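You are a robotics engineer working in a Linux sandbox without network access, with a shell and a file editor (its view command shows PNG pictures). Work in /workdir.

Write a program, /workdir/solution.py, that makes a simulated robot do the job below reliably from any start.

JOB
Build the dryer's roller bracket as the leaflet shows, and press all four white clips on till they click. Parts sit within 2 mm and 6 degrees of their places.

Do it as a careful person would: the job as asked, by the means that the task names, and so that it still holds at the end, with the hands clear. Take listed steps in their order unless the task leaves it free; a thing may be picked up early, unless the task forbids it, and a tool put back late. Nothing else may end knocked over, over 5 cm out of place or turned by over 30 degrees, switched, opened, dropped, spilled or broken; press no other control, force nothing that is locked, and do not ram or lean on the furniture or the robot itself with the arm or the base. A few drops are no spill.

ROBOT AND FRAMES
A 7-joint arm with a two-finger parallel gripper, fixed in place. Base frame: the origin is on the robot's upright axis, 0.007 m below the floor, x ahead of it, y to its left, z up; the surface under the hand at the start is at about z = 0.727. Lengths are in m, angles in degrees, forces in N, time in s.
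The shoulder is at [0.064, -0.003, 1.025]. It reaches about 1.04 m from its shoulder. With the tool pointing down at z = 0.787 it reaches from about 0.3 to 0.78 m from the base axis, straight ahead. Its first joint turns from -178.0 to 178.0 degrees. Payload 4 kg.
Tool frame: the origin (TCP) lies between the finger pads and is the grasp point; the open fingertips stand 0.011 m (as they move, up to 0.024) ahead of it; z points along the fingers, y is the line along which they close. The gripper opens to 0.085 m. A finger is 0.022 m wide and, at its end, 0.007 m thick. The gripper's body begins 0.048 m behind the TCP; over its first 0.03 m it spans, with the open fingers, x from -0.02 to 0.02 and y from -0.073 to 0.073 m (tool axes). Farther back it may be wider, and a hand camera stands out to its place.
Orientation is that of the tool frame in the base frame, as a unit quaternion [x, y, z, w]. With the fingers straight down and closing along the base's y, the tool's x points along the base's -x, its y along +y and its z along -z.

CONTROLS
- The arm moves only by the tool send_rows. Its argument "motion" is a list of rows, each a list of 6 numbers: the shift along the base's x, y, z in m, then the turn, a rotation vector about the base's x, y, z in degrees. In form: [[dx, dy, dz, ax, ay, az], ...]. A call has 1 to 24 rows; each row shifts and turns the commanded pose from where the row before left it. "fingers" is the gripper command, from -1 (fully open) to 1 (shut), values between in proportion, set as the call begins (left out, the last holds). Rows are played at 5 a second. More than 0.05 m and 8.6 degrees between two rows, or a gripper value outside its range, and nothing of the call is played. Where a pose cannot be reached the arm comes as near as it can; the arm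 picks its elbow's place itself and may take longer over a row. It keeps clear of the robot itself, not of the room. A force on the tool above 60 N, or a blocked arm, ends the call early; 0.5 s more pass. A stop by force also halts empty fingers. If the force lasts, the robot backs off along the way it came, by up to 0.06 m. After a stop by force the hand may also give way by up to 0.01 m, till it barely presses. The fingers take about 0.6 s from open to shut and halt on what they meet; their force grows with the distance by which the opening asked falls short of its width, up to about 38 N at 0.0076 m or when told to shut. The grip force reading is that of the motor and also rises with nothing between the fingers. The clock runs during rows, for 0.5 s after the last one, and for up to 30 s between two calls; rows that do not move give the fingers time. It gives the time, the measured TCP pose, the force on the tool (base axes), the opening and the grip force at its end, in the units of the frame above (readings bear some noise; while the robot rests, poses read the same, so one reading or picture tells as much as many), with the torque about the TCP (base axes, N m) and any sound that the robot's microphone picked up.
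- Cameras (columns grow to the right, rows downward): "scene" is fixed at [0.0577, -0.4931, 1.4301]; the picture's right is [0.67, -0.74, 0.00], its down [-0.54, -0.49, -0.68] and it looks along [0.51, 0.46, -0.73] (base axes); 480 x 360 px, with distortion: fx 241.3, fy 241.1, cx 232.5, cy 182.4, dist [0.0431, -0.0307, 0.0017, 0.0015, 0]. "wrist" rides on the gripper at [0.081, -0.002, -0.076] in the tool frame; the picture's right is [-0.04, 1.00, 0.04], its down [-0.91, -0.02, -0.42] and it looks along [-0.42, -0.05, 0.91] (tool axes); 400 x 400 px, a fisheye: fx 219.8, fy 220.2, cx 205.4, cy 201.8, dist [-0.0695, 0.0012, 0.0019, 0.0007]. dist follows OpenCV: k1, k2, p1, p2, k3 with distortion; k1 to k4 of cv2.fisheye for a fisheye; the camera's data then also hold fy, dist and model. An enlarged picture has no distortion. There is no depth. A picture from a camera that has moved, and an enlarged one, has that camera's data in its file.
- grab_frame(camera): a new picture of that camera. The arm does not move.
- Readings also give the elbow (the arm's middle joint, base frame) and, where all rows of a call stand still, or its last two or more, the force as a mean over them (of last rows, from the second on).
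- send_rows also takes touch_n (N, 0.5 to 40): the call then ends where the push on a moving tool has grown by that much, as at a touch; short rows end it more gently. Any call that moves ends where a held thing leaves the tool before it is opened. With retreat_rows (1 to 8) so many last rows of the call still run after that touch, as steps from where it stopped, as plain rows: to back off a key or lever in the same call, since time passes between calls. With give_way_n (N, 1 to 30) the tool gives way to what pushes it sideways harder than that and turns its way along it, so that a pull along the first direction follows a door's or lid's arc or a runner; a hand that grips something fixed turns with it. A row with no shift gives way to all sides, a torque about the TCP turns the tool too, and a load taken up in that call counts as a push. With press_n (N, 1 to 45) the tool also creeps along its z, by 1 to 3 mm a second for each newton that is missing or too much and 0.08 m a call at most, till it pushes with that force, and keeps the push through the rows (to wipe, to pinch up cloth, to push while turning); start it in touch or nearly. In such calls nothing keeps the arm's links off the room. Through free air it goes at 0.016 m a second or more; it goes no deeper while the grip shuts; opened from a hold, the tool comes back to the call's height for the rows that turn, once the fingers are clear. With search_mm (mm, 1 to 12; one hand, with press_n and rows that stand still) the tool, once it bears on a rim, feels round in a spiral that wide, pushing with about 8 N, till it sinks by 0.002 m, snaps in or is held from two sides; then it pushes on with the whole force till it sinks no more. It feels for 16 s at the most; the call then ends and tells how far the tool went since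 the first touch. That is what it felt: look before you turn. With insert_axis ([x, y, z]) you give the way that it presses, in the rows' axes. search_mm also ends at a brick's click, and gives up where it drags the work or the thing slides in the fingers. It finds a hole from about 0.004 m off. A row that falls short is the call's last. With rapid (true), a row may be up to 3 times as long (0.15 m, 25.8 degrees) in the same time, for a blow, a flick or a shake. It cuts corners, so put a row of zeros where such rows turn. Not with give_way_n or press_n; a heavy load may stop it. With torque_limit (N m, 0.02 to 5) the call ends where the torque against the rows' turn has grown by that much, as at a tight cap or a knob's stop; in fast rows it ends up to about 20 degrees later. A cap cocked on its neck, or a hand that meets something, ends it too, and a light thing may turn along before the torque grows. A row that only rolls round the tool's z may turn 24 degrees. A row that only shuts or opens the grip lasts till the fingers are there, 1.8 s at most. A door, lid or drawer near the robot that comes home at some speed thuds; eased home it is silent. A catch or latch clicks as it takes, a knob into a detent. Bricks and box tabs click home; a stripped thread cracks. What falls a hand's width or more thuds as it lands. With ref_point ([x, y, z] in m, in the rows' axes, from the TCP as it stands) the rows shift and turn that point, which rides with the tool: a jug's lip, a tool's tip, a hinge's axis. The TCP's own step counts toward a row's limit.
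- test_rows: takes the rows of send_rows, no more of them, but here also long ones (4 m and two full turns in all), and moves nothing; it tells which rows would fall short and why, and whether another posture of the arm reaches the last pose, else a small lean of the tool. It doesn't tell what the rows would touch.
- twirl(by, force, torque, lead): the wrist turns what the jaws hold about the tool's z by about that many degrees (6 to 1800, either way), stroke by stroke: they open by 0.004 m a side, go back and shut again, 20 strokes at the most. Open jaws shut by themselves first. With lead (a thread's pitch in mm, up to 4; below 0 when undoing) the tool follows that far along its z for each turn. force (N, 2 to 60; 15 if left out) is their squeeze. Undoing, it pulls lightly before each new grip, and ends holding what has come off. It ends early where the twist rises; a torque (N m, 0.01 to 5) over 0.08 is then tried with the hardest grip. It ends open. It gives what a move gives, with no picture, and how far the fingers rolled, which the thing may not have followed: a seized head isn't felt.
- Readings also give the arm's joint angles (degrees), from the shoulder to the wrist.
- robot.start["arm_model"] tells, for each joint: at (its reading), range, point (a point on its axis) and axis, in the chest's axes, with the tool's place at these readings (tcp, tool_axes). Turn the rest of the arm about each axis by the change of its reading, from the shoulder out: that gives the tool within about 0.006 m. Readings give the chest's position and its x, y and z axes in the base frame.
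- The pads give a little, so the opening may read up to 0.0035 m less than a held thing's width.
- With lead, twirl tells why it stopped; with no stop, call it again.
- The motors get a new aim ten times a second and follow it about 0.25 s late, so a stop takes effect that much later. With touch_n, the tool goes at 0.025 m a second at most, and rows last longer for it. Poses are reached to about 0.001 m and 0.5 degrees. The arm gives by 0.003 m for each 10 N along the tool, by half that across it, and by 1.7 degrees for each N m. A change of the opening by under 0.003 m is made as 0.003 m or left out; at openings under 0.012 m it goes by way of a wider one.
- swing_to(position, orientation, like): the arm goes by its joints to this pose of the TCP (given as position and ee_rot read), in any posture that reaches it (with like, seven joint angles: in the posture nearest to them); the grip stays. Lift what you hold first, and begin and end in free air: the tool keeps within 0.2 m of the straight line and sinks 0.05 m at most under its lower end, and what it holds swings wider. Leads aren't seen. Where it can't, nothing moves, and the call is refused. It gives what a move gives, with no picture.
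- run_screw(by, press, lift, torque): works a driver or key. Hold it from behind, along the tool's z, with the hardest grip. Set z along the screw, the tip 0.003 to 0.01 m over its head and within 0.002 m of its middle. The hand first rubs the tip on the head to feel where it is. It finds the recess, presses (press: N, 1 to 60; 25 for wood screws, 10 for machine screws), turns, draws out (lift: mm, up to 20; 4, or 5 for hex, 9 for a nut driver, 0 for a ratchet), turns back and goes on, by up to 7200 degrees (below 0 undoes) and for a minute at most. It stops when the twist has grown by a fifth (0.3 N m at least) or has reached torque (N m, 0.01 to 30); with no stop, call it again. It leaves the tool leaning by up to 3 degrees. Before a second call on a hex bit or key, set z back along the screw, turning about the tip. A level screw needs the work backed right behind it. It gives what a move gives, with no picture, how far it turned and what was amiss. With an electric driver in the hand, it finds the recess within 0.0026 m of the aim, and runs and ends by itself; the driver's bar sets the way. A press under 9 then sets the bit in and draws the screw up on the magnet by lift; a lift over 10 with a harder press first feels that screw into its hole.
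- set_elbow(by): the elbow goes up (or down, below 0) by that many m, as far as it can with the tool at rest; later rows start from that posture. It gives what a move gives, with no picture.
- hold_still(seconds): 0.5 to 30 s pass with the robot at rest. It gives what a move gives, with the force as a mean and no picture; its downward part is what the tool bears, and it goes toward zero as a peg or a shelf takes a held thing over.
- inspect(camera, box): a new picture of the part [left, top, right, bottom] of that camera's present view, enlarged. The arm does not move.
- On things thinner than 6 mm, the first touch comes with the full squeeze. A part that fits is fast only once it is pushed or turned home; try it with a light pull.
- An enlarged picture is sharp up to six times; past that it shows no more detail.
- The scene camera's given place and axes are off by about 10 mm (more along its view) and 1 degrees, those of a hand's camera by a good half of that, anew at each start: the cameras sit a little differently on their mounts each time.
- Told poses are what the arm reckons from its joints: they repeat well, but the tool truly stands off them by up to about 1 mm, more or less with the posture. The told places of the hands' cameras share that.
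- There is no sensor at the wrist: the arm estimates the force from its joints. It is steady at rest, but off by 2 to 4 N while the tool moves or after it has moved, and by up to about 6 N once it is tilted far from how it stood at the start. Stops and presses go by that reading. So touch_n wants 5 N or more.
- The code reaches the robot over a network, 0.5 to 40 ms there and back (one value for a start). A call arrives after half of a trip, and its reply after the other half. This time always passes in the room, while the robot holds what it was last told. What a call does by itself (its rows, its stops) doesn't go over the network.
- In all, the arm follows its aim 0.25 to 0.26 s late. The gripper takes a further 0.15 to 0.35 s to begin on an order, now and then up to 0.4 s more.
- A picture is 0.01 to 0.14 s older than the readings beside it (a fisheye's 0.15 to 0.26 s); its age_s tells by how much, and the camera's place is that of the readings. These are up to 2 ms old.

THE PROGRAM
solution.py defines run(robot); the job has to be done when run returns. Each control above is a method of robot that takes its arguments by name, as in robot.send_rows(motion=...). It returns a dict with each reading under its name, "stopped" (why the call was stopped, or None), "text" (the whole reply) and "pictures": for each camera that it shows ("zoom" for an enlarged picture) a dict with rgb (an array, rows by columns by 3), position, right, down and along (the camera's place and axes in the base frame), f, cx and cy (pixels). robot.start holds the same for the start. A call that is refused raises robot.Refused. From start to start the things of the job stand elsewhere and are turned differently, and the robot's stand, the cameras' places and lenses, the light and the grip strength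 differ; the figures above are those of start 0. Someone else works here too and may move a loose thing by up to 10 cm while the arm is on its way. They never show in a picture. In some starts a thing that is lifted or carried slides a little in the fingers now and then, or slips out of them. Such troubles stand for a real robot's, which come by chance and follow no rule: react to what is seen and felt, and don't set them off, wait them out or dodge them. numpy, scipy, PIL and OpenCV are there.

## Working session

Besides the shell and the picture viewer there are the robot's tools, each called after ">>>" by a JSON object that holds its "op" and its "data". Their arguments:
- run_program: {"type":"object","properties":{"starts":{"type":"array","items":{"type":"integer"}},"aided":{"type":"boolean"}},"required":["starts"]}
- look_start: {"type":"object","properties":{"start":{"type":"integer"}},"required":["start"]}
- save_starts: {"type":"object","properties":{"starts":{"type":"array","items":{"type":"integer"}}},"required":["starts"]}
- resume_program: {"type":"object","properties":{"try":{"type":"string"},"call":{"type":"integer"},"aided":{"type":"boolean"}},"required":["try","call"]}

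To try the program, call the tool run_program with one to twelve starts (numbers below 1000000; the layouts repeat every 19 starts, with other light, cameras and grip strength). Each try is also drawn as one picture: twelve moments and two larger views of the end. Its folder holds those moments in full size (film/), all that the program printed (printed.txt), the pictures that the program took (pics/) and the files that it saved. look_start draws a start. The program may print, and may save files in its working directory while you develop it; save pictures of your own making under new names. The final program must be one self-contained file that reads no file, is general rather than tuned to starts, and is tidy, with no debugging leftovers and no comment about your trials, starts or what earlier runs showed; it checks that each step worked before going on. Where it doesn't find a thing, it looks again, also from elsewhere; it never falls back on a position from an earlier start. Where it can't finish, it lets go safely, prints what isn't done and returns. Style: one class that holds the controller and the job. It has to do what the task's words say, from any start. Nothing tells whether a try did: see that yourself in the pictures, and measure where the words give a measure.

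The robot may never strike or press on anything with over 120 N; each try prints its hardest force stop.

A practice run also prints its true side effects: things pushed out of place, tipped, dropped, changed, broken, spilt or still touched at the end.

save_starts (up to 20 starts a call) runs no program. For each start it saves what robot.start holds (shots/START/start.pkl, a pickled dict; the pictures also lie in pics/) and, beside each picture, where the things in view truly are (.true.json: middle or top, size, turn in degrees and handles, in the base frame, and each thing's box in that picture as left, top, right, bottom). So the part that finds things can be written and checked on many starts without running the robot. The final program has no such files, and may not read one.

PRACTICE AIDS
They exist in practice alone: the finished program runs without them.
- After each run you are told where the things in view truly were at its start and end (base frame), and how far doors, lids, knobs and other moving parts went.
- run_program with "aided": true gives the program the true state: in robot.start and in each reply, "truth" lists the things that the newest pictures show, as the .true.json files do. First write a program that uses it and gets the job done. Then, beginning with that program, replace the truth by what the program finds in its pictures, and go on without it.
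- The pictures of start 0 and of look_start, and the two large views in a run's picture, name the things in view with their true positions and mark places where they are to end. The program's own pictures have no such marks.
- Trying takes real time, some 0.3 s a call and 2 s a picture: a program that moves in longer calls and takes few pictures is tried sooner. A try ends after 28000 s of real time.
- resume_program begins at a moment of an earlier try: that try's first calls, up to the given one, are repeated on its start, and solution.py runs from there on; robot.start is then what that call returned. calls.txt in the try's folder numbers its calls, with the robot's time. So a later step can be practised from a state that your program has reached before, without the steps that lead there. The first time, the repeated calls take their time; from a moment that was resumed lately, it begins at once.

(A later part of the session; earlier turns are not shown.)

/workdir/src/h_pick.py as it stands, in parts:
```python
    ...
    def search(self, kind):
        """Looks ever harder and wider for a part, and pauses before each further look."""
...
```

```bash
cd /workdir && ls runs/048_start256 && cat dbg.py && cat lg.py sh2.py
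```

```text
calls.txt
film
film.png
log.pkl
log.txt
moves.txt
pics
printed.txt
solution.py
import pickle, sys, time
np.set_printoptions(precision=2, suppress=True, linewidth=220, legacy='1.25')
LOG = []; TXT = open('log.txt', 'w'); CALLS = [0]; TRUTH = [[]]
def _trace(self, *a):
    print(f"[{CALLS[0]} {self.reading['time']:.0f}s p{len(LOG)-1}]", *[round(x, 2) if isinstance(x, float) else x for x in a], file=TXT, flush=True)
BracketBuilder.trace = _trace
class Spy:
    def __init__(s, r): s.r = r; s.start = r.start; s.Refused = r.Refused; s.last = r.start; s.calls = open('moves.txt', 'w')
    def __getattr__(s, n):
        def f(**k):
            r = getattr(s.r, n)(**k); CALLS[0] += 1
            fr = sys._getframe(1); st = []
            while fr and len(st) < 5: st.append(fr.f_code.co_name); fr = fr.f_back
            if 'position' in r:
                s.last = r
                std = ('time','position','ee_rot','ft_force','wrist_torque','opening','gripper_force','joint','elbow','chest','mean force')
                print(CALLS[0], '<'.join(x for x in st if x not in ('send','move','run'))[:28], len(k.get('motion', [])), np.sum(k.get('motion', [[0]*6]), 0)[:3] * 1000, {a: b for a, b in k.items() if a not in ('motion','like','orientation','position')} or '', np.array(r['position']) * 1000, 'F', r['ft_force'], 'op', round(r['opening'] * 1000, 1), r['gripper_force'], np.round(r['joint angles']).astype(int), [l[:150] for l in r['text'].split('\n') if not l.startswith(std)] or '', file=s.calls, flush=True)
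            for c, p in r.get('pictures', {}).items():
                TRUTH[0] = r.get('truth') or []
                LOG.append(dict(tag=st[1], pic=p, reading={a: s.last[a] for a in ('position','ee_rot','opening')}, truth=r.get('truth'), call=CALLS[0], fits=[]))
            return r
        return f
def dump(**k): pickle.dump(dict(log=LOG, **k), open('log.pkl', 'wb'))
import copy, traceback
STATES = {}
def _mark(self, kind, fit, label, ref=None, n=1):
    if fit is None: return self.trace(label, kind, 'NONE')
    for e in LOG[len(LOG) - n:]: e['fits'] = [(kind, fit.pose, f"{label} {fit.score:.2f}")]
    if ref is None: self.trace(label, kind, fit.score, fit.pose[:3, 3], 'tilt', tilt_of(fit.pose))
    else:
        R = pose_at(yaw=heading(self.hand[:3, 0]))[:3, :3]
        self.trace(label, kind, fit.score, (fit.pose - ref)[:3, 3] @ R, f'miss {fit.miss:.2f}' if hasattr(fit, 'miss') else np.round(turn_between(ref, fit.pose) @ R, 1))
def _checkpoint(self):
    STATES[CALLS[0]] = copy.deepcopy({k: v for k, v in vars(self).items() if k not in ("robot", "reading", "hand", "kit", "done", "take")} | dict(done=len(self.done))); self.trace('checkpoint', CALLS[0])
BracketBuilder.mark = _mark; BracketBuilder.checkpoint = _checkpoint
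def run(robot):
    b = BracketBuilder(Spy(robot))
    try: b.build(); print('built', round(b.reading['time']))
    except Exception as e: print(len(b.done), repr(e)); print(traceback.format_exc(), file=TXT, flush=True)
    try: b.finish()
    except Exception as e: print('finish', repr(e)); print(traceback.format_exc(), file=TXT, flush=True)
    finally: dump(mount=b.mount, mat=b.mat, scale=b.scale, bracket=b.bracket, truth=robot.start.get('truth'), states=STATES)
"""lg.py RUN from to [m]: log lines (and moves) between two calls"""
import sys,re,glob
r=glob.glob('runs/'+sys.argv[1])[0]; a,b=int(sys.argv[2]),int(sys.argv[3]); out=[]
for l in open(r+'/log.txt'):
    m=re.match(r'\[(\d+) \d+s (p-?\d+)\] (.*)',l)
    if m and a<=int(m[1])<=b and not m[3].startswith(('turned','checkpoint')): out.append((int(m[1])+.5,f'{m[1]}{m[2]} {m[3]}'))
if len(sys.argv)>4:
    for l in open(r+'/moves.txt'):
        n=int(l.split()[0])
        if a<=n<=b: out.append((n,'   '+re.sub(r' \[[-\d ]+\] ',' ',l.strip())))
for _,l in sorted(out,key=lambda x:x[0]): print(re.sub(r'\[ ','[',re.sub(r'(?<=\S) +',' ',l))[:190])
"""sh2.py cols size RUN:idx,idx ... : logged pictures with their fits"""
from dev import *
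ims=[]
for a in sys.argv[3:]:
    r,ix=a.split(':'); L,b,V=load(r); d=L['log']
    for i in eval('['+ix+']'): ims.append(draw(V(i),[(b.kit[k],p) for k,p,_ in d[i]['fits']],int(sys.argv[2]),f"{r[-3:]}:{i} "+(d[i]['fits'][0][2] if d[i]['fits'] else d[i]['tag'])))
grid(ims,int(sys.argv[1]))
```

```bash
cd /workdir && python3 lg.py 048_start256 150 345 | cut -c1-150
```

```text
150p48 post stop pin 0.84 [-0.08 0.27 -0.19] miss 0.02
154p50 post pivot 0.91 [-0.04 -0.1 0.06] miss 0.02
157p52 held arm 0.57 [-0.27 0.08 -0. ] [0.7 0.6 -0.2]
157p52 free arm 0.79 [-1.12 -0.24 -1.27] [-0. -0.3 0.3]
157p52 SLID arm 0.79 [-1.12 -0.24 -1.27] [-0. -0.3 0.3]
160p52 feel 1.0 [-0.16 0.45 0.88] [0.5, -0.5, 1.0]
161p52 lowered True [-0.16 0.45 0.85] [0.6, -0.5, 1.0]
161p52 felt True 1.13
167p54 seated arm 0.81 [0.37 0.67 0.67] miss 0.18
171p56 seated arm 0.75 [0.07 1.2 -0.71] miss 0.14
171p56 ===== ('washer', 'first shaft', 32.6)
173p57 examine washer 1.0 [528.23 -274.62 741.51] tilt 0.36
175p58 hover washer 0.94 [0.01 0.03 0.62] miss 0.06
175p58 plan 0.01 0.0 gap 8 lean 0.0 slack 190.25
178p58 closed -0.36 35.6 [-0.34 0.2 0.54] [0.9, 0.2, 1.5]
184p60 post first shaft 0.87 [-0.04 -0.3 -0.41] miss 0.20
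186p60 felt False 55.37
192p62 seated washer 0.48 [0.49 -0.12 -0.95] miss 0.24
194p63 examine washer NONE
194p63 HUNG washer NONE
197p65 zoom washer 0.86 [532.61 -356.36 731.03] tilt 0.25
197p65 found washer 0.86 [532.61 -356.36 731.03] tilt 0.25
197p65 candidates 0.86
197p65 ===== ('washer', 'first shaft', 32.6)
199p66 examine washer 0.99 [532.37 -356.59 732.1 ] tilt 0.24
202p67 hover washer 0.98 [-0.04 -0.17 2.19] miss 0.36
208p68 hover washer 0.98 [-0. -0.03 -0.78] miss 0.42
208p68 DRAG washer [10.52 6.07 22.36] 5 [12.5 21.65 0. ]
218p70 zoom washer 1.0 [532.73 -356.76 731.64] tilt 0.36
218p70 found washer 1.0 [532.73 -356.76 731.64] tilt 0.36
218p70 candidates 1.0
218p70 ===== ('washer', 'first shaft', 32.6)
220p71 examine washer 0.99 [532.49 -356.49 732.41] tilt 0.35
223p72 hover washer 0.42 [-0.4 -0.35 1.37] miss 0.44
223p72 DRAG washer [-25.55 8. 25.78] 0 [30. 0. 0.]
232p74 zoom washer 1.0 [535.56 -354.15 731.47] tilt 0.19
232p74 found washer 1.0 [535.56 -354.15 731.47] tilt 0.19
232p74 candidates 1.0
232p74 ===== ('washer', 'first shaft', 32.6)
234p75 examine washer 1.0 [535.06 -354.13 731.78] tilt 0.14
236p76 hover washer 0.98 [-0.03 -0.18 1.25] miss 0.32
236p76 plan 24.21 6.29 gap 8 lean 30.0 slack 104.23
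239p76 closed -10.26 0.3 [-0.58 -1. 2.22] [2.2, -2.6, 4.4]
242p76 ===== ('washer', 'first shaft', 32.6)
244p77 examine washer 1.0 [538.82 -352.64 731.85] tilt 0.19
246p78 hover washer 0.87 [-0.11 -0.24 1.59] miss 0.52
246p78 plan 17.95 0.0 gap 8 lean 30.0 slack 102.93
249p78 closed -10.26 0.1 [-0.81 -1.4 1.82] [1.6, -1.0, 4.3]
252p78 ===== ('washer', 'first shaft', 32.6)
254p79 examine washer 1.0 [538.86 -352.37 732.16] tilt 0.07
256p80 hover washer 0.98 [-0.05 -0.21 0.78] miss 0.45
256p80 plan 17.9 0.0 gap 8 lean 30.0 slack 103.19
259p80 closed -10.26 0.1 [-0.73 -1.23 2.12] [0.4, -2.2, 5.3]
262p80 ===== ('washer', 'first shaft', 32.6)
264p81 examine washer 1.0 [540.54 -351.63 731.97] tilt 0.13
266p82 hover washer 0.98 [-0.03 -0.2 -0.63] miss 0.41
266p82 plan 17.92 0.0 gap 8 lean 30.0 slack 102.7
269p82 closed -10.26 0.1 [-1.17 -1.99 3.81] [-0.1, -2.6, 6.4]
272p82 ===== ('washer', 'first shaft', 32.6)
274p83 examine washer 1.0 [540.52 -349.9 731.71] tilt 0.14
277p84 hover washer 0.79 [0.03 0.02 3.02] miss 0.04
277p84 plan 17.58 0.03 gap 8 lean 30.0 slack 136.35
280p84 closed -10.26 0.2 [-0.05 -0.09 0.32] [0.9, -0.5, 1.5]
283p84 ===== ('washer', 'first shaft', 32.6)
288p85 examine washer 1.0 [541.12 -349.88 732.04] tilt 0.03
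291p86 hover washer 0.98 [-0.06 -0.36 -0.07] miss 0.72
291p86 plan 17.63 0.0 gap 8 lean 30.0 slack 136.22
296p86 closed -10.26 0.3 [0.38 0.67 2.88] [2.0, 1.2, 4.8]
299p86 ===== ('washer', 'first shaft', 32.6)
304p87 examine washer 1.0 [539.04 -351.5 731.88] tilt 0.12
307p88 hover washer 0.81 [0.04 -0.12 2.74] miss 0.23
307p88 plan 17.81 0.0 gap 8 lean 30.0 slack 103.92
310p88 closed -10.26 0.0 [-0.23 -0.39 0.84] [1.0, -1.6, 2.3]
313p88 ===== ('washer', 'first shaft', 32.6)
318p89 examine washer 1.0 [539.29 -351.63 732.44] tilt 0.1
320p90 hover washer 0.98 [-0.03 -0.17 -0.08] miss 0.35
320p90 plan 17.38 0.0 gap 8 lean 30.0 slack 103.52
323p90 closed -10.26 0.0 [-1.16 -2. 2.73] [2.3, -1.9, 5.1]
326p90 ===== ('washer', 'first shaft', 32.6)
328p91 examine washer 0.99 [541.54 -342.5 732.32] tilt 0.71
330p92 hover washer 0.98 [0.01 -0.28 -0.41] miss 0.56
330p92 plan 17.02 0.0 gap 8 lean 30.0 slack 149.25
333p92 closed -0.76 33.2 [-0.22 -0.22 1.46] [0.1, -0.5, 4.5]
339p94 post first shaft 0.4 [2.9 0.37 -5.99] miss 7.06
```

```bash
cd /workdir && python3 sh2.py 5 300 048_start256:66,67,68,69,70,71,72,73,74,75,76,77,78,79,80,81,90,91,92,93
```

```text
(no output)
```

View /workdir/v/m.png

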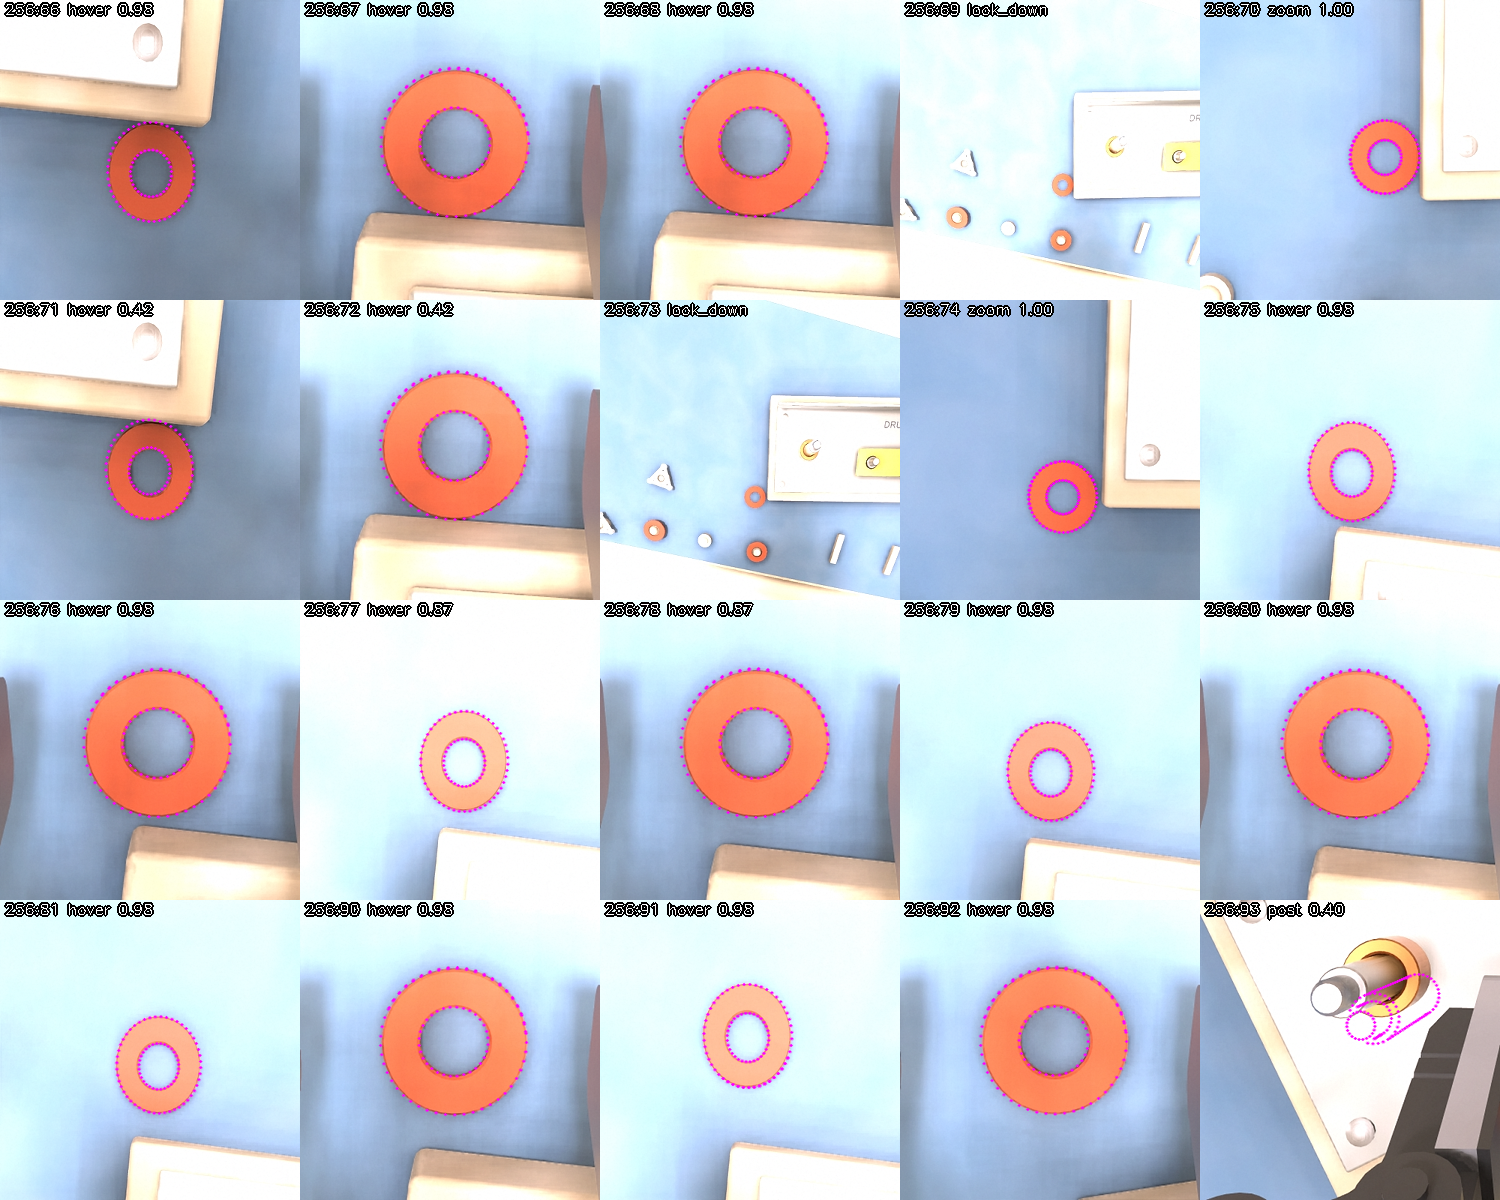

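```bash
cd /workdir && python3 lg.py 048_start256 234 334 m | grep -E "settle|close_on|plan|closed|hover washer|examine washer" | cut -c1-170
```

```text
234p75 examine washer 1.0 [535.06 -354.13 731.78] tilt 0.14
236p76 hover washer 0.98 [-0.03 -0.18 1.25] miss 0.32
236p76 plan 24.21 6.29 gap 8 lean 30.0 slack 104.23
   238 settle<take<mount_part 3 [0. 0. -8.4] {'touch_n': 8} [533.9 -357.4 758.4] F [1.5, -0.7, 0.0] op 40.9 0.1 [-64 68 -30 61 0 64 109]
   239 close_on<take<mount_part<ass 4 [0. 0. 0.] {'fingers': 0.6433430061570311} [534.2 -358.7 760.5] F [2.2, -2.6, 4.4] op 14.9 0.3 [-64 68 -30 61 0 65 109]
239p76 closed -10.26 0.3 [-0.58 -1. 2.22] [2.2, -2.6, 4.4]
   240 close_on<take<mount_part 2 [0. 0. 2.23] [534.1 -357.4 760.7] F [2.6, -1.4, 1.8] op 14.9 0.1 [-64 68 -30 61 0 65 109]
   241 let_go<close_on<take<mount_p 3 [0. 0. 0.] {'fingers': 0.03157830027467812} [534.1 -357.4 760.7] F [2.7, -2.0, 1.3] op 40.9 0.1 [-64 68 -30 61 0 65 109]
   242 withdraw<let_go<close_on 6 [0. 0. 85.99] [533.9 -357.1 846.7] F [0.4, -1.1, -0.3] op 40.9 0.1 [-64 61 -32 59 -2 73 106]
244p77 examine washer 1.0 [538.82 -352.64 731.85] tilt 0.19
246p78 hover washer 0.87 [-0.11 -0.24 1.59] miss 0.52
246p78 plan 17.95 0.0 gap 8 lean 30.0 slack 102.93
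   248 settle<take<mount_part 3 [0. 0. -8.4] {'touch_n': 8} [537.4 -355.7 758.2] F [2.1, -0.6, 0.5] op 40.9 0.0 [-63 68 -30 61 -1 64 109]
   249 close_on<take<mount_part<ass 4 [0. 0. 0.] {'fingers': 0.6433430061570311} [537.2 -357.4 760.5] F [1.6, -1.0, 4.3] op 14.9 0.1 [-63 68 -30 61 -1 64 109]
249p78 closed -10.26 0.1 [-0.81 -1.4 1.82] [1.6, -1.0, 4.3]
   250 close_on<take<mount_part 2 [0. 0. 1.82] [537.3 -355.3 760.7] F [2.0, -0.8, 1.1] op 14.9 0.1 [-63 68 -30 61 -1 64 109]
   251 let_go<close_on<take<mount_p 3 [0. 0. 0.] {'fingers': 0.03157830027467812} [537.3 -356.2 761. ] F [1.8, 0.0, 0.8] op 40.9 0.0 [-63 68 -30 61 -1 65 109]
   252 withdraw<let_go<close_on 6 [0. 0. 85.99] [537.4 -355.8 846.1] F [2.0, -1.0, 1.2] op 40.9 0.1 [-64 61 -31 59 -2 72 106]
254p79 examine washer 1.0 [538.86 -352.37 732.16] tilt 0.07
256p80 hover washer 0.98 [-0.05 -0.21 0.78] miss 0.45
256p80 plan 17.9 0.0 gap 8 lean 30.0 slack 103.19
   258 settle<take<mount_part 3 [0. 0. -8.4] {'touch_n': 8} [537.2 -355.4 757.7] F [1.3, -0.3, 0.2] op 40.9 0.1 [-63 68 -30 61 -1 64 109]
   259 close_on<take<mount_part<ass 4 [0. 0. 0.] {'fingers': 0.6433430061570311} [537.5 -357. 760.3] F [0.4, -2.2, 5.3] op 14.9 0.1 [-63 67 -30 61 -1 64 109]
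259p80 closed -10.26 0.1 [-0.73 -1.23 2.12] [0.4, -2.2, 5.3]
   260 close_on<take<mount_part 2 [0. 0. 2.12] [537.5 -355.4 760.6] F [1.5, -0.6, 1.3] op 14.9 0.1 [-63 68 -30 61 -1 64 109]
   261 let_go<close_on<take<mount_p 3 [0. 0. 0.] {'fingers': 0.03157830027467812} [537.6 -355.5 760.6] F [1.7, -1.2, 0.6] op 41.6 0.0 [-63 68 -30 61 -1 64 109]
   262 withdraw<let_go<close_on 6 [0. 0. 86.19] [537.4 -355.3 846.5] F [2.1, 0.3, 0.0] op 41.6 0.1 [-63 60 -31 60 -2 72 106]
264p81 examine washer 1.0 [540.54 -351.63 731.97] tilt 0.13
266p82 hover washer 0.98 [-0.03 -0.2 -0.63] miss 0.41
266p82 plan 17.92 0.0 gap 8 lean 30.0 slack 102.7
   268 settle<take<mount_part 3 [0. 0. -8.4] {'touch_n': 8} [538.8 -354.6 756.7] F [0.6, 0.2, 0.5] op 41.6 0.0 [-63 68 -30 61 -1 64 109]
   269 close_on<take<mount_part<ass 4 [0. 0. 0.] {'fingers': 0.6433430061570311} [539.1 -357.2 760.4] F [-0.1, -2.6, 6.4] op 14.9 0.1 [-63 68 -30 61 -1 64 109]
269p82 closed -10.26 0.1 [-1.17 -1.99 3.81] [-0.1, -2.6, 6.4]
   270 close_on<take<mount_part 2 [0. 0. 3.81] [539.3 -354.1 760.6] F [0.7, -0.8, 1.5] op 14.9 0.1 [-63 68 -30 61 -1 64 109]
   271 let_go<close_on<take<mount_p 3 [0. 0. 0.] {'fingers': 0.03157830027467812} [539.3 -354.1 760.6] F [0.5, -0.8, 1.3] op 41.6 0.0 [-63 68 -30 61 -1 64 109]
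   272 withdraw<let_go<close_on 6 [0. 0. 86.09] [539.2 -354.4 846.4] F [0.2, -1.0, 0.5] op 41.6 0.0 [-63 61 -31 59 -2 72 106]
274p83 examine washer 1.0 [540.52 -349.9 731.71] tilt 0.14
277p84 hover washer 0.79 [0.03 0.02 3.02] miss 0.04
277p84 plan 17.58 0.03 gap 8 lean 30.0 slack 136.35
   279 settle<take<mount_part 3 [0. 0. -8.4] {'touch_n': 8} [542.2 -347.5 760. ] F [1.0, -1.0, 0.5] op 41.6 0.0 [2 68 51 73 -20 55 -84]
   280 close_on<take<mount_part<ass 4 [0. 0. 0.] {'fingers': 0.6433430061570311} [542.5 -347.5 760.3] F [0.9, -0.5, 1.5] op 14.9 0.2 [2 68 51 73 -20 55 -84]
280p84 closed -10.26 0.2 [-0.05 -0.09 0.32] [0.9, -0.5, 1.5]
   281 close_on<take<mount_part 2 [0. 0. 0.32] [542.5 -347.5 760.2] F [0.8, -0.5, 1.6] op 14.9 0.1 [2 68 51 73 -20 55 -84]
   282 let_go<close_on<take<mount_p 3 [0. 0. 0.] {'fingers': 0.03157830027467812} [542.5 -347.5 760.2] F [0.6, -0.7, 1.4] op 41.6 0.1 [2 68 51 73 -20 55 -84]
   283 withdraw<let_go<close_on 6 [0. 0. 86.19] [542.3 -347.2 847.1] F [1.2, 0.0, 1.1] op 41.6 0.1 [3 61 53 71 -16 63 -83]
288p85 examine washer 1.0 [541.12 -349.88 732.04] tilt 0.03
291p86 hover washer 0.98 [-0.06 -0.36 -0.07] miss 0.72
291p86 plan 17.63 0.0 gap 8 lean 30.0 slack 136.22
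   293 settle<take<mount_part 3 [0. 0. -8.4] {'touch_n': 8} [543.4 -347.2 757.1] F [1.3, -0.9, -0.1] op 41.6 0.1 [8 78 70 73 -42 62 -71]
   294 settle<take<mount_part 4 [-0.29 0.1 0.04] [543.2 -347.4 757.3] F [1.2, -0.7, 0.8] op 41.6 0.1 [8 78 70 73 -42 62 -70]
   295 settle<take<mount_part 4 [-0.23 0.16 -0.02] [542.3 -347.1 757.6] F [1.8, -0.4, 0.2] op 41.6 0.0 [8 77 70 74 -42 62 -70]
   296 close_on<take<mount_part<ass 4 [0. 0. 0.] {'fingers': 0.6433430061570311} [543.5 -346.6 760.1] F [2.0, 1.2, 4.8] op 14.9 0.3 [8 77 70 74 -42 62 -70]
296p86 closed -10.26 0.3 [0.38 0.67 2.88] [2.0, 1.2, 4.8]
   297 close_on<take<mount_part 2 [0. 0. 2.88] [542.5 -346.7 760.2] F [1.5, -0.2, 0.9] op 14.9 0.0 [8 77 70 74 -42 62 -70]
   298 let_go<close_on<take<mount_p 3 [0. 0. 0.] {'fingers': 0.03157830027467812} [542.5 -346.7 760.2] F [1.5, -0.4, 0.1] op 41.6 0.1 [8 77 70 74 -42 62 -70]
   299 withdraw<let_go<close_on 6 [0. 0. 86.39] [542.9 -346.9 846.6] F [1.5, -0.3, 0.5] op 41.6 0.1 [9 70 75 72 -39 70 -68]
304p87 examine washer 1.0 [539.04 -351.5 731.88] tilt 0.12
307p88 hover washer 0.81 [0.04 -0.12 2.74] miss 0.23
307p88 plan 17.81 0.0 gap 8 lean 30.0 slack 103.92
   309 settle<take<mount_part 3 [0. 0. -8.4] {'touch_n': 8} [537.8 -354.5 759.9] F [1.1, -1.7, 1.7] op 41.6 0.0 [-70 73 -48 62 18 65 98]
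   310 close_on<take<mount_part<ass 4 [0. 0. 0.] {'fingers': 0.6433430061570311} [537.7 -354.9 760.7] F [1.0, -1.6, 2.3] op 14.9 0.0 [-70 73 -48 62 18 65 98]
310p88 closed -10.26 0.0 [-0.23 -0.39 0.84] [1.0, -1.6, 2.3]
   311 close_on<take<mount_part 2 [0. 0. 0.84] [537.6 -354.7 760.8] F [1.1, -0.9, 1.4] op 14.9 0.1 [-70 73 -48 61 18 65 98]
   312 let_go<close_on<take<mount_p 3 [0. 0. 0.] {'fingers': 0.03157830027467812} [538.5 -354.7 760.7] F [0.0, -0.7, 0.8] op 41.6 0.0 [-70 73 -48 61 18 66 98]
   313 withdraw<let_go<close_on 6 [0. 0. 85.79] [538.5 -354.6 846.7] F [2.5, -0.9, 1.4] op 41.6 0.1 [-70 66 -52 59 17 73 95]
318p89 examine washer 1.0 [539.29 -351.63 732.44] tilt 0.1
320p90 hover washer 0.98 [-0.03 -0.17 -0.08] miss 0.35
320p90 plan 17.38 0.0 gap 8 lean 30.0 slack 103.52
   322 settle<take<mount_part 3 [0. 0. -8.4] {'touch_n': 8} [537.7 -354.7 757.1] F [1.2, 0.4, 1.9] op 41.6 0.2 [-51 64 -1 62 -29 68 125]
   323 close_on<take<mount_part<ass 4 [0. 0. 0.] {'fingers': 0.6433430061570311} [537.5 -357. 760.1] F [2.3, -1.9, 5.1] op 14.9 0.0 [-51 64 -1 62 -29 68 125]
323p90 closed -10.26 0.0 [-1.16 -2. 2.73] [2.3, -1.9, 5.1]
   324 close_on<take<mount_part 2 [0. 0. 2.73] [537.6 -354.6 760.4] F [2.8, -0.6, 3.6] op 14.9 0.0 [-51 64 -1 62 -29 68 125]
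   325 let_go<close_on<take<mount_p 3 [0. 0. 0.] {'fingers': 0.03157830027467812} [537.6 -354.4 760.2] F [2.9, -0.6, 2.6] op 41.6 0.0 [-51 64 -1 62 -29 68 125]
   326 withdraw<let_go<close_on 6 [0. 0. 86.39] [537.2 -354.5 847.2] F [0.6, -0.3, 0.5] op 41.6 0.1 [-51 57 -1 60 -28 76 120]
328p91 examine washer 0.99 [541.54 -342.5 732.32] tilt 0.71
330p92 hover washer 0.98 [0.01 -0.28 -0.41] miss 0.56
330p92 plan 17.02 0.0 gap 8 lean 30.0 slack 149.25
   332 settle<take<mount_part 3 [0. 0. -8.4] {'touch_n': 8} [539.8 -344.7 756.9] F [1.6, 0.0, 0.6] op 41.6 0.0 [-52 59 -2 76 -35 54 119]
   333 close_on<take<mount_part<ass 4 [0. 0. 0.] {'fingers': 0.6433430061570311} [539.4 -345.3 758.5] F [0.1, -0.5, 4.5] op 24.4 33.2 [-52 59 -2 75 -35 55 118]
333p92 closed -0.76 33.2 [-0.22 -0.22 1.46] [0.1, -0.5, 4.5]
   334 close_on<take<mount_part 3 [0. 0. 13.46] [539.5 -344.7 771.2] F [0.9, -0.4, 1.8] op 24.4 32.5 [-52 57 -2 75 -34 56 118]
```

```bash
cd /workdir && cat > t21.py <<'E'
import glob,re,pickle
for r in sorted(glob.glob('runs/0[2-4]*')):
    try: L=open(r+'/log.txt').read().split('\n')
    except: continue
    M={}
    try:
        for l in open(r+'/moves.txt'): M[int(l.split()[0])]=l
    except: pass
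    for i,l in enumerate(L):
        if ' plan ' in l and 'lean 30.0' in l:
            for k in range(i+1,min(i+3,len(L))):
                if ' closed ' in L[k]:
                    n=int(L[k][1:].split()[0])
                    m=re.search(r'op ([\d.]+)',M.get(n,'op 0'))
                    hv=[x for x in L[max(i-3,0):i] if 'hover' in x]
                    print(r[5:],n,re.sub(' +',' ',L[k].split('closed')[1]),'op',m[1],re.search(r'gap \d',l)[0])
                    break
E
python3 t21.py
```

```text
035_start18 283  -0.93 43.6 [ 0.47 -0. 1.36] [-2.3, 2.7, 4.8] op 25.1 gap 8
035_start18 333  -0.93 36.8 [ 0.24 -0.01 2.76] [-1.2, 5.2, 8.7] op 25.1 gap 8
035_start18 506  -0.93 43.3 [0.19 0.11 2.2 ] [0.1, 0.8, 4.6] op 25.1 gap 8
035_start216 409  -0.77 35.7 [0.27 0.07 0.41] [-2.1, -1.8, 1.0] op 24.8 gap 8
035_start256 254  -9.97 0.1 [-0.79 -1.33 1.83] [0.9, -1.2, 4.0] op 15.2 gap 8
035_start256 264  -9.97 0.0 [-1.47 -2.48 3.93] [0.0, -2.8, 9.6] op 15.2 gap 8
035_start256 274  -0.77 40.4 [-0.58 -0.58 1.04] [1.6, -0.7, 2.6] op 24.4 gap 8
035_start256 574  -0.77 33.8 [-0.16 0.16 1.04] [1.4, 1.1, 4.3] op 24.4 gap 3
048_start256 239  -10.26 0.3 [-0.58 -1. 2.22] [2.2, -2.6, 4.4] op 14.9 gap 8
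048_start256 249  -10.26 0.1 [-0.81 -1.4 1.82] [1.6, -1.0, 4.3] op 14.9 gap 8
048_start256 259  -10.26 0.1 [-0.73 -1.23 2.12] [0.4, -2.2, 5.3] op 14.9 gap 8
048_start256 269  -10.26 0.1 [-1.17 -1.99 3.81] [-0.1, -2.6, 6.4] op 14.9 gap 8
048_start256 280  -10.26 0.2 [-0.05 -0.09 0.32] [0.9, -0.5, 1.5] op 14.9 gap 8
048_start256 296  -10.26 0.3 [0.38 0.67 2.88] [2.0, 1.2, 4.8] op 14.9 gap 8
048_start256 310  -10.26 0.0 [-0.23 -0.39 0.84] [1.0, -1.6, 2.3] op 14.9 gap 8
048_start256 323  -10.26 0.0 [-1.16 -2. 2.73] [2.3, -1.9, 5.1] op 14.9 gap 8
048_start256 333  -0.76 33.2 [-0.22 -0.22 1.46] [0.1, -0.5, 4.5] op 24.4 gap 8
048_start256 381  -8.66 0.2 [-0.12 -0.46 0.95] [1.5, -1.6, 3.9] op 16.5 gap 8
048_start256 391  -0.76 39.7 [-0.27 -0.48 1.06] [0.6, 0.9, 4.0] op 24.4 gap 8
```

```bash
cd /workdir && cat res.py build.py && grep checkpoint runs/048_start256/log.txt | sed -n 1,30p | awk '{print $NF}' | tr '\n' ' ' && cat src/f_ctrl.py
```

```text
"""res.py RUN CALL [body.py]: builds a solution that resumes with the state of the last checkpoint at or before CALL"""
import sys,pickle,glob,base64,zlib,os
S=pickle.load(open(glob.glob('runs/'+sys.argv[1])[0]+'/log.pkl','rb'))['states']
k=max(c for c in S if c<=int(sys.argv[2])); print('checkpoints',list(S),'using',k)
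body=open(sys.argv[3]).read() if len(sys.argv)>3 else 'def job(b):\n    b.assemble()\n'
open('x_res.py','w').write(f'''
import base64, zlib
STATE = {base64.b64encode(zlib.compress(pickle.dumps(S[k])))!r}
{body}
def _build(b):
    vars(b).update(pickle.loads(zlib.decompress(base64.b64decode(STATE)))); b.kit = make_kit(b.scale); b.done = STEPS[:b.done]; b.upper_arm = 420.8; b.forearm = vars(b).get('forearm') or b.arm_length - 420.8; job(b)
def _init(b, robot): b.robot = robot; b.clicks = 0; b.held = None; b.misses = []; b.note(robot.start)
BracketBuilder.build = _build; BracketBuilder.__init__ = _init
''')
os.system('python3 build.py x_res.py')
"""python3 build.py [final | extra_file] : joins src/* into solution.py; lines ending in '# DEBUG' and dbg.py are left out of the final one"""
import glob,sys
src=''.join(open(f).read() for f in sorted(glob.glob('/workdir/src/[a-y]_*.py')))
if sys.argv[1:]==['final']:
    src=''.join(l for l in src.splitlines(True) if '# DEBUG' not in l)
else:
    src+='\n'+open('/workdir/dbg.py').read()+''.join(open(f).read() for f in sys.argv[1:])
compile(src,'solution.py','exec'); open('/workdir/solution.py','w').write(src); print(len(src.splitlines()),'lines')
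48 74 99 124 171 409 434 459 484 512 537 562 587 643 690 740 788 

# ---------------------------------------------------------------- the job

class BracketBuilder:
    """Drives the arm and builds the bracket."""

    def __init__(self, robot):
        self.robot = robot
        self.reading = self.hand = None
        self.clicks = 0  # how often a clip was heard to snap
        self.note(robot.start)
        self.aim = self.hand  # the commanded pose
        self.mount = np.eye(4)
        self.lens = make_view(robot.start["pictures"]["wrist"], self.mount)
        self.camera = np.linalg.inv(self.hand) @ self.lens.told
        model = robot.start["arm_model"]
        joints = np.array(model["point"]) * 1000
        self.shoulder = np.array(robot.start["chest position"]) * 1000 + (*joints[0, :2], joints[1, 2])
        self.upper_arm, self.forearm = norm(joints[3] - joints[1]), norm(joints[5] - joints[3])
        self.hand_length = norm(np.array(model["tcp"]) * 1000 - joints[5])
        self.scale = 1.0
        self.kit = make_kit(self.scale)
        self.mat = SimpleNamespace(pose=pose_at(MAT_HEIGHT_GUESS * UP), length=0.0, width=0.0)
        self.bracket = None
        self.fixtures = np.zeros((0, 3))  # points on the pegs and rails
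        self.loose = []  # the parts that lie about
        self.misses = []  # the parts that could not be taken in this step, once for each attempt
        self.unseen = []  # those of them that did not show from close
        self.held = None  # the part in the hand: its kind, the grip, its width and where it was last felt
        self.done = []  # the steps whose parts were seen seated

    # ------------------------------------------------------------ moving

    def note(self, reply):
        self.reading = reply
        self.clicks += any(word in str(reply.get("heard")) for word in ("snap", "click"))
        self.hand = pose_at(np.array(reply["position"]) * 1000)
        self.hand[:3, :3] = Rotation.from_quat(reply["ee_rot"]).as_matrix()
        return reply

    @property
    def opening(self):
        return self.reading["opening"] * 1000

    @property
    def level(self):
        return self.mat.pose[2, 3]

    def holding(self):
        """Whether the fingers still bear on the part that they took."""
        return self.held is not None and -4.5 < self.opening - self.held.width < 3

    def bearing(self, point):
        return heading(point - self.shoulder)

    def slack(self, hand):
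        """How much farther the arm could stretch at this pose."""
        return self.upper_arm + self.forearm - norm(carry(hand, -self.hand_length * UP) - self.shoulder)

    def wrist_angles(self, hand):
        """The twist, bend and roll of the wrist at a pose, with the elbow up."""
        chord = carry(hand, -self.hand_length * UP) - self.shoulder
        cosine = (self.forearm ** 2 + chord @ chord - self.upper_arm ** 2) / (2 * self.forearm * norm(chord))
        slope = np.degrees(np.arccos(unit(chord)[2]) + np.arccos(np.clip(cosine, -1, 1)))
        turn = (pose_at(yaw=heading(chord)) @ pose_at(turn=(0, slope, 0))).T @ hand
        return heading(turn[:3, 2]), tilt_of(turn), heading(turn[2, :3])

    def within_reach(self, hand):
        """The pose, drawn toward the robot if the arm would have to stretch for it."""
        return shifted(hand, min(self.slack(hand) - 20, 0) * direction(self.bearing(hand[:3, 3])))

    def send(self, rows, opening=None, **options):
        """Plays rows of shifts and turns; tells whether they ran to their end."""
        if opening is not None:
            options["fingers"] = float(np.clip(1 - 2 * opening / FULL_OPENING, -1, 1))
        rows = np.array(rows, float)
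        for row in rows:
            self.aim = pose_at(self.aim[:3, 3] + row[:3], turn=row[3:]) @ shifted(self.aim, -self.aim[:3, 3])
        for first in range(0, len(rows), 24):
            motion = rows[first:first + 24] / (1000, 1000, 1000, 1, 1, 1)
            holding = self.holding()
            self.note(self.robot.send_rows(motion=motion.tolist(), **options))
            if holding:
                self.held.hand = self.hand
            if self.reading["stopped"]:
                self.aim = self.hand
                return False
        return True

    def trim_aim(self):
        """Corrects the record of the commanded pose by a reading in free air, which scatters round it."""
        error = (self.hand - self.aim)[:3, 3]
        share = 0.3 if norm(error) < 1.5 else 1.0
        self.aim = (pose_at(self.aim[:3, 3] + share * error, turn=share * turn_between(self.aim, self.hand))
                    @ shifted(self.aim, -self.aim[:3, 3]))

    def rows_between(self, start, goal, pace):
        """Rows along a straight line that never wind the wrist through its stop."""
        ends = []
        for pose in (start, goal):
            bearing = self.bearing(pose[:3, 3])
            ends.append(bearing + wrap(heading(pose[:3, 1]) + 90 - bearing))
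        roll = ends[1] - ends[0]
        lean = turn_between(start, pose_at(yaw=-roll) @ goal)
        shift = goal[:3, 3] - start[:3, 3]
        count = int(max(norm(shift) / pace, (abs(roll) + norm(lean)) / 8.4)) + 1
        turns = [pose_at(yaw=roll * share) @ pose_at(turn=lean * share) for share in np.linspace(0, 1, count + 1)]
        return [np.r_[shift / count, turn_between(a, b)] for a, b in zip(turns, turns[1:])]

    def move(self, *goals, pace=35.0, rest=1, **options):
        rows = [row for start, goal in zip((self.aim,) + goals, goals)
                for row in self.rows_between(start, goal, pace)]
        return self.send(rows + [STILL] * rest, **options)

    def raised(self, hand):
        """The pose lifted, if need be, till the fingers pass over everything on the mat."""
        lowest = carry(hand, [(side, 0, 24) for side in (-FINGER_HALF_WIDTH, FINGER_HALF_WIDTH)])[:, 2].min()
        return shifted(hand, max(self.level + TRAVEL_HEIGHT - lowest, 0) * UP)

    def aloft(self, hand):
        """The pose lifted till the arm can swing freely."""
        return self.within_reach(shifted(hand, max(self.level + SWING_HEIGHT - hand[2, 3], 0) * UP))

    def travel(self, goal, **options):
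        """Goes up, across and down to a pose, or by the joints if that way is barred, and comes to rest there."""
        short = 0.0
        for _ in range(3):
            if short > 20 or (abs(self.reading["joint angles"][2]) > MOST_ELBOW_DRIFT and not self.holding()):
                self.stand_clear()
                self.swing(self.aloft(goal))
            stops = [self.raised(pose) for pose in (self.aim, goal)
                     if self.raised(pose)[2, 3] > pose[2, 3] + 3 and apart(self.aim, goal) > 5]
            if self.move(*stops, goal, rest=5, **options):
                self.trim_aim()
                short = norm((goal - self.hand)[:3, 3])
                if short < 2:
                    return
            elif "left the tool" not in self.reading["text"]:
                raise RuntimeError("the arm is blocked: " + self.reading["stopped"])

    def withdraw(self):
        """Rises straight up to where the hand passes over everything."""
        for _ in range(2):
            if (self.raised(self.aim) - self.aim)[2, 3] > 1:
                self.move(self.raised(self.aim), pace=20)

    def stand_clear(self):
        self.withdraw()
        self.move(self.aloft(self.aim))

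    def swing(self, goal):
        """Goes to a pose in free air with the elbow up and the wrist unwound."""
        like = [self.bearing(goal[:3, 3]), 30, 0, 80, *self.wrist_angles(goal)]
        try:
            self.robot.swing_to(position=(goal[:3, 3] / 1000).tolist(), like=like,
                                orientation=Rotation.from_matrix(goal[:3, :3]).as_quat().tolist())
        except self.robot.Refused:
            self.move(goal)
        self.send([STILL] * 3)
        self.aim = self.hand

    # ------------------------------------------------------------ looking

    def above(self, point, distance, yaw, lean):
        """The tool pose that has the camera straight above a point."""
        return hand_pose(point + distance * UP, yaw, lean, (self.camera @ self.mount)[:3, 3])

    def wide_view(self):
        return make_view(self.robot.grab_frame(camera="wrist")["pictures"]["wrist"], self.mount)

    def close_view(self, point, radius):
        """An enlarged picture of what lies within `radius` of a point."""
        self.lens.pose = self.hand @ self.camera @ self.mount
        size = np.array(self.lens.rgb.shape[1::-1])
        half = int(np.clip(self.lens.focal[0] * np.arctan2(radius, norm(point - self.lens.pose[:3, 3])), 33, 150))
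        left, top = np.clip(project(self.lens, point) - half, 0, size - 2 * half).astype(int).tolist()
        reply = self.robot.inspect(camera="wrist", box=[left, top, left + 2 * half, top + 2 * half])
        view = make_view(reply["pictures"]["zoom"], self.mount)
        view.screens.append((make_shape(1, blocks=hand_boxes(self.opening, 0)[[0, 1, 5, 6]]), self.hand))
        return view

    def overview(self, bearing):
        """The plan of the table in a wide picture from high up."""
        spot = np.r_[self.shoulder[:2], self.level] + 560 * direction(bearing)
        self.swing(self.above(spot, 440, bearing, 18))
        return make_plan(self.wide_view(), pose_at(spot), 640, 2.0)

    def find_mat(self):
        """Finds the blue mat; returns the places of the red patches on it."""
        self.move(shifted(self.hand, max(self.level + 330 - self.hand[2, 3], 0) * UP), opening=FULL_OPENING)
        bearings = [0, -55, 55, 100, 25, -25, -100]
        for _ in range(10):
            if not bearings:
                break
            bearing = bearings.pop(0)
            plan = self.overview(bearing)
            for mat in sorted(blobs(plan, ndimage.binary_opening(is_blue(plan.rgb), iterations=2)),
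                              key=lambda blob: -blob.area)[:3]:
                washers = [red.pose[:3, 3] for red in red_patches(plan, depth_in(mat, plan.points) > 6)]
                if mat.area < 50000 or not washers:
                    continue
                if abs(self.bearing(mat.pose[:3, 3]) - bearing) < 9:
                    self.mat = mat
                    return washers
                bearings.insert(0, self.bearing(mat.pose[:3, 3]))
                break
        raise RuntimeError("the mat with the parts was not found")

    def calibrate(self, washer):
        """Finds the camera's mount, the mat's height and the kit's scale from views of a washer."""
        bearing = self.bearing(washer)
        start = np.r_[np.zeros(6), washer + PARTS["washer"].peg * UP, 0.97]
        doubt = np.array([8, 8, 10, 0.8, 0.8, 0.8, 50, 50, 12, 0.04])
        state, sightings = start, []

        def errors(values):
            parts = [(values - start) / doubt]
            for edges in sightings:
                edges.view.pose = edges.view.told @ pose_at(values[:3], turn=values[3:6])
                parts.append(edges.weight * edge_errors(edges, pose_at(values[6:9]), values[9]) / edges.per_mm)
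            return np.concatenate(parts)

        for roll, lean, offset in CALIBRATION_VIEWS:
            goal = hand_pose(state[6:9], bearing + roll, lean, offset)
            if roll:
                self.swing(goal)
            else:
                self.move(goal, rest=5)
            edges = washer_edges(self.close_view(state[6:9], 24 if len(sightings) > 3 else 42), state[6:9], state[9])
            if edges is not None:
                sightings.append(edges)
                state = least_squares(errors, state, x_scale=doubt, loss="soft_l1", f_scale=0.3).x
                self.mount = pose_at(state[:3], turn=state[3:6])
            elif not sightings:
                return False
        self.trace("calibration", state, len(sightings), np.std(errors(state)[10:]))  # DEBUG
        if len(sightings) < len(CALIBRATION_VIEWS) - 1 or np.std(errors(state)[10:]) > 0.6:
            self.mount = np.eye(4)
            return False
        self.scale = float(state[9])
        self.kit = make_kit(self.scale)
        self.mat.pose[2, 3] = state[8] - PARTS["washer"].peg * self.scale
        return True
```

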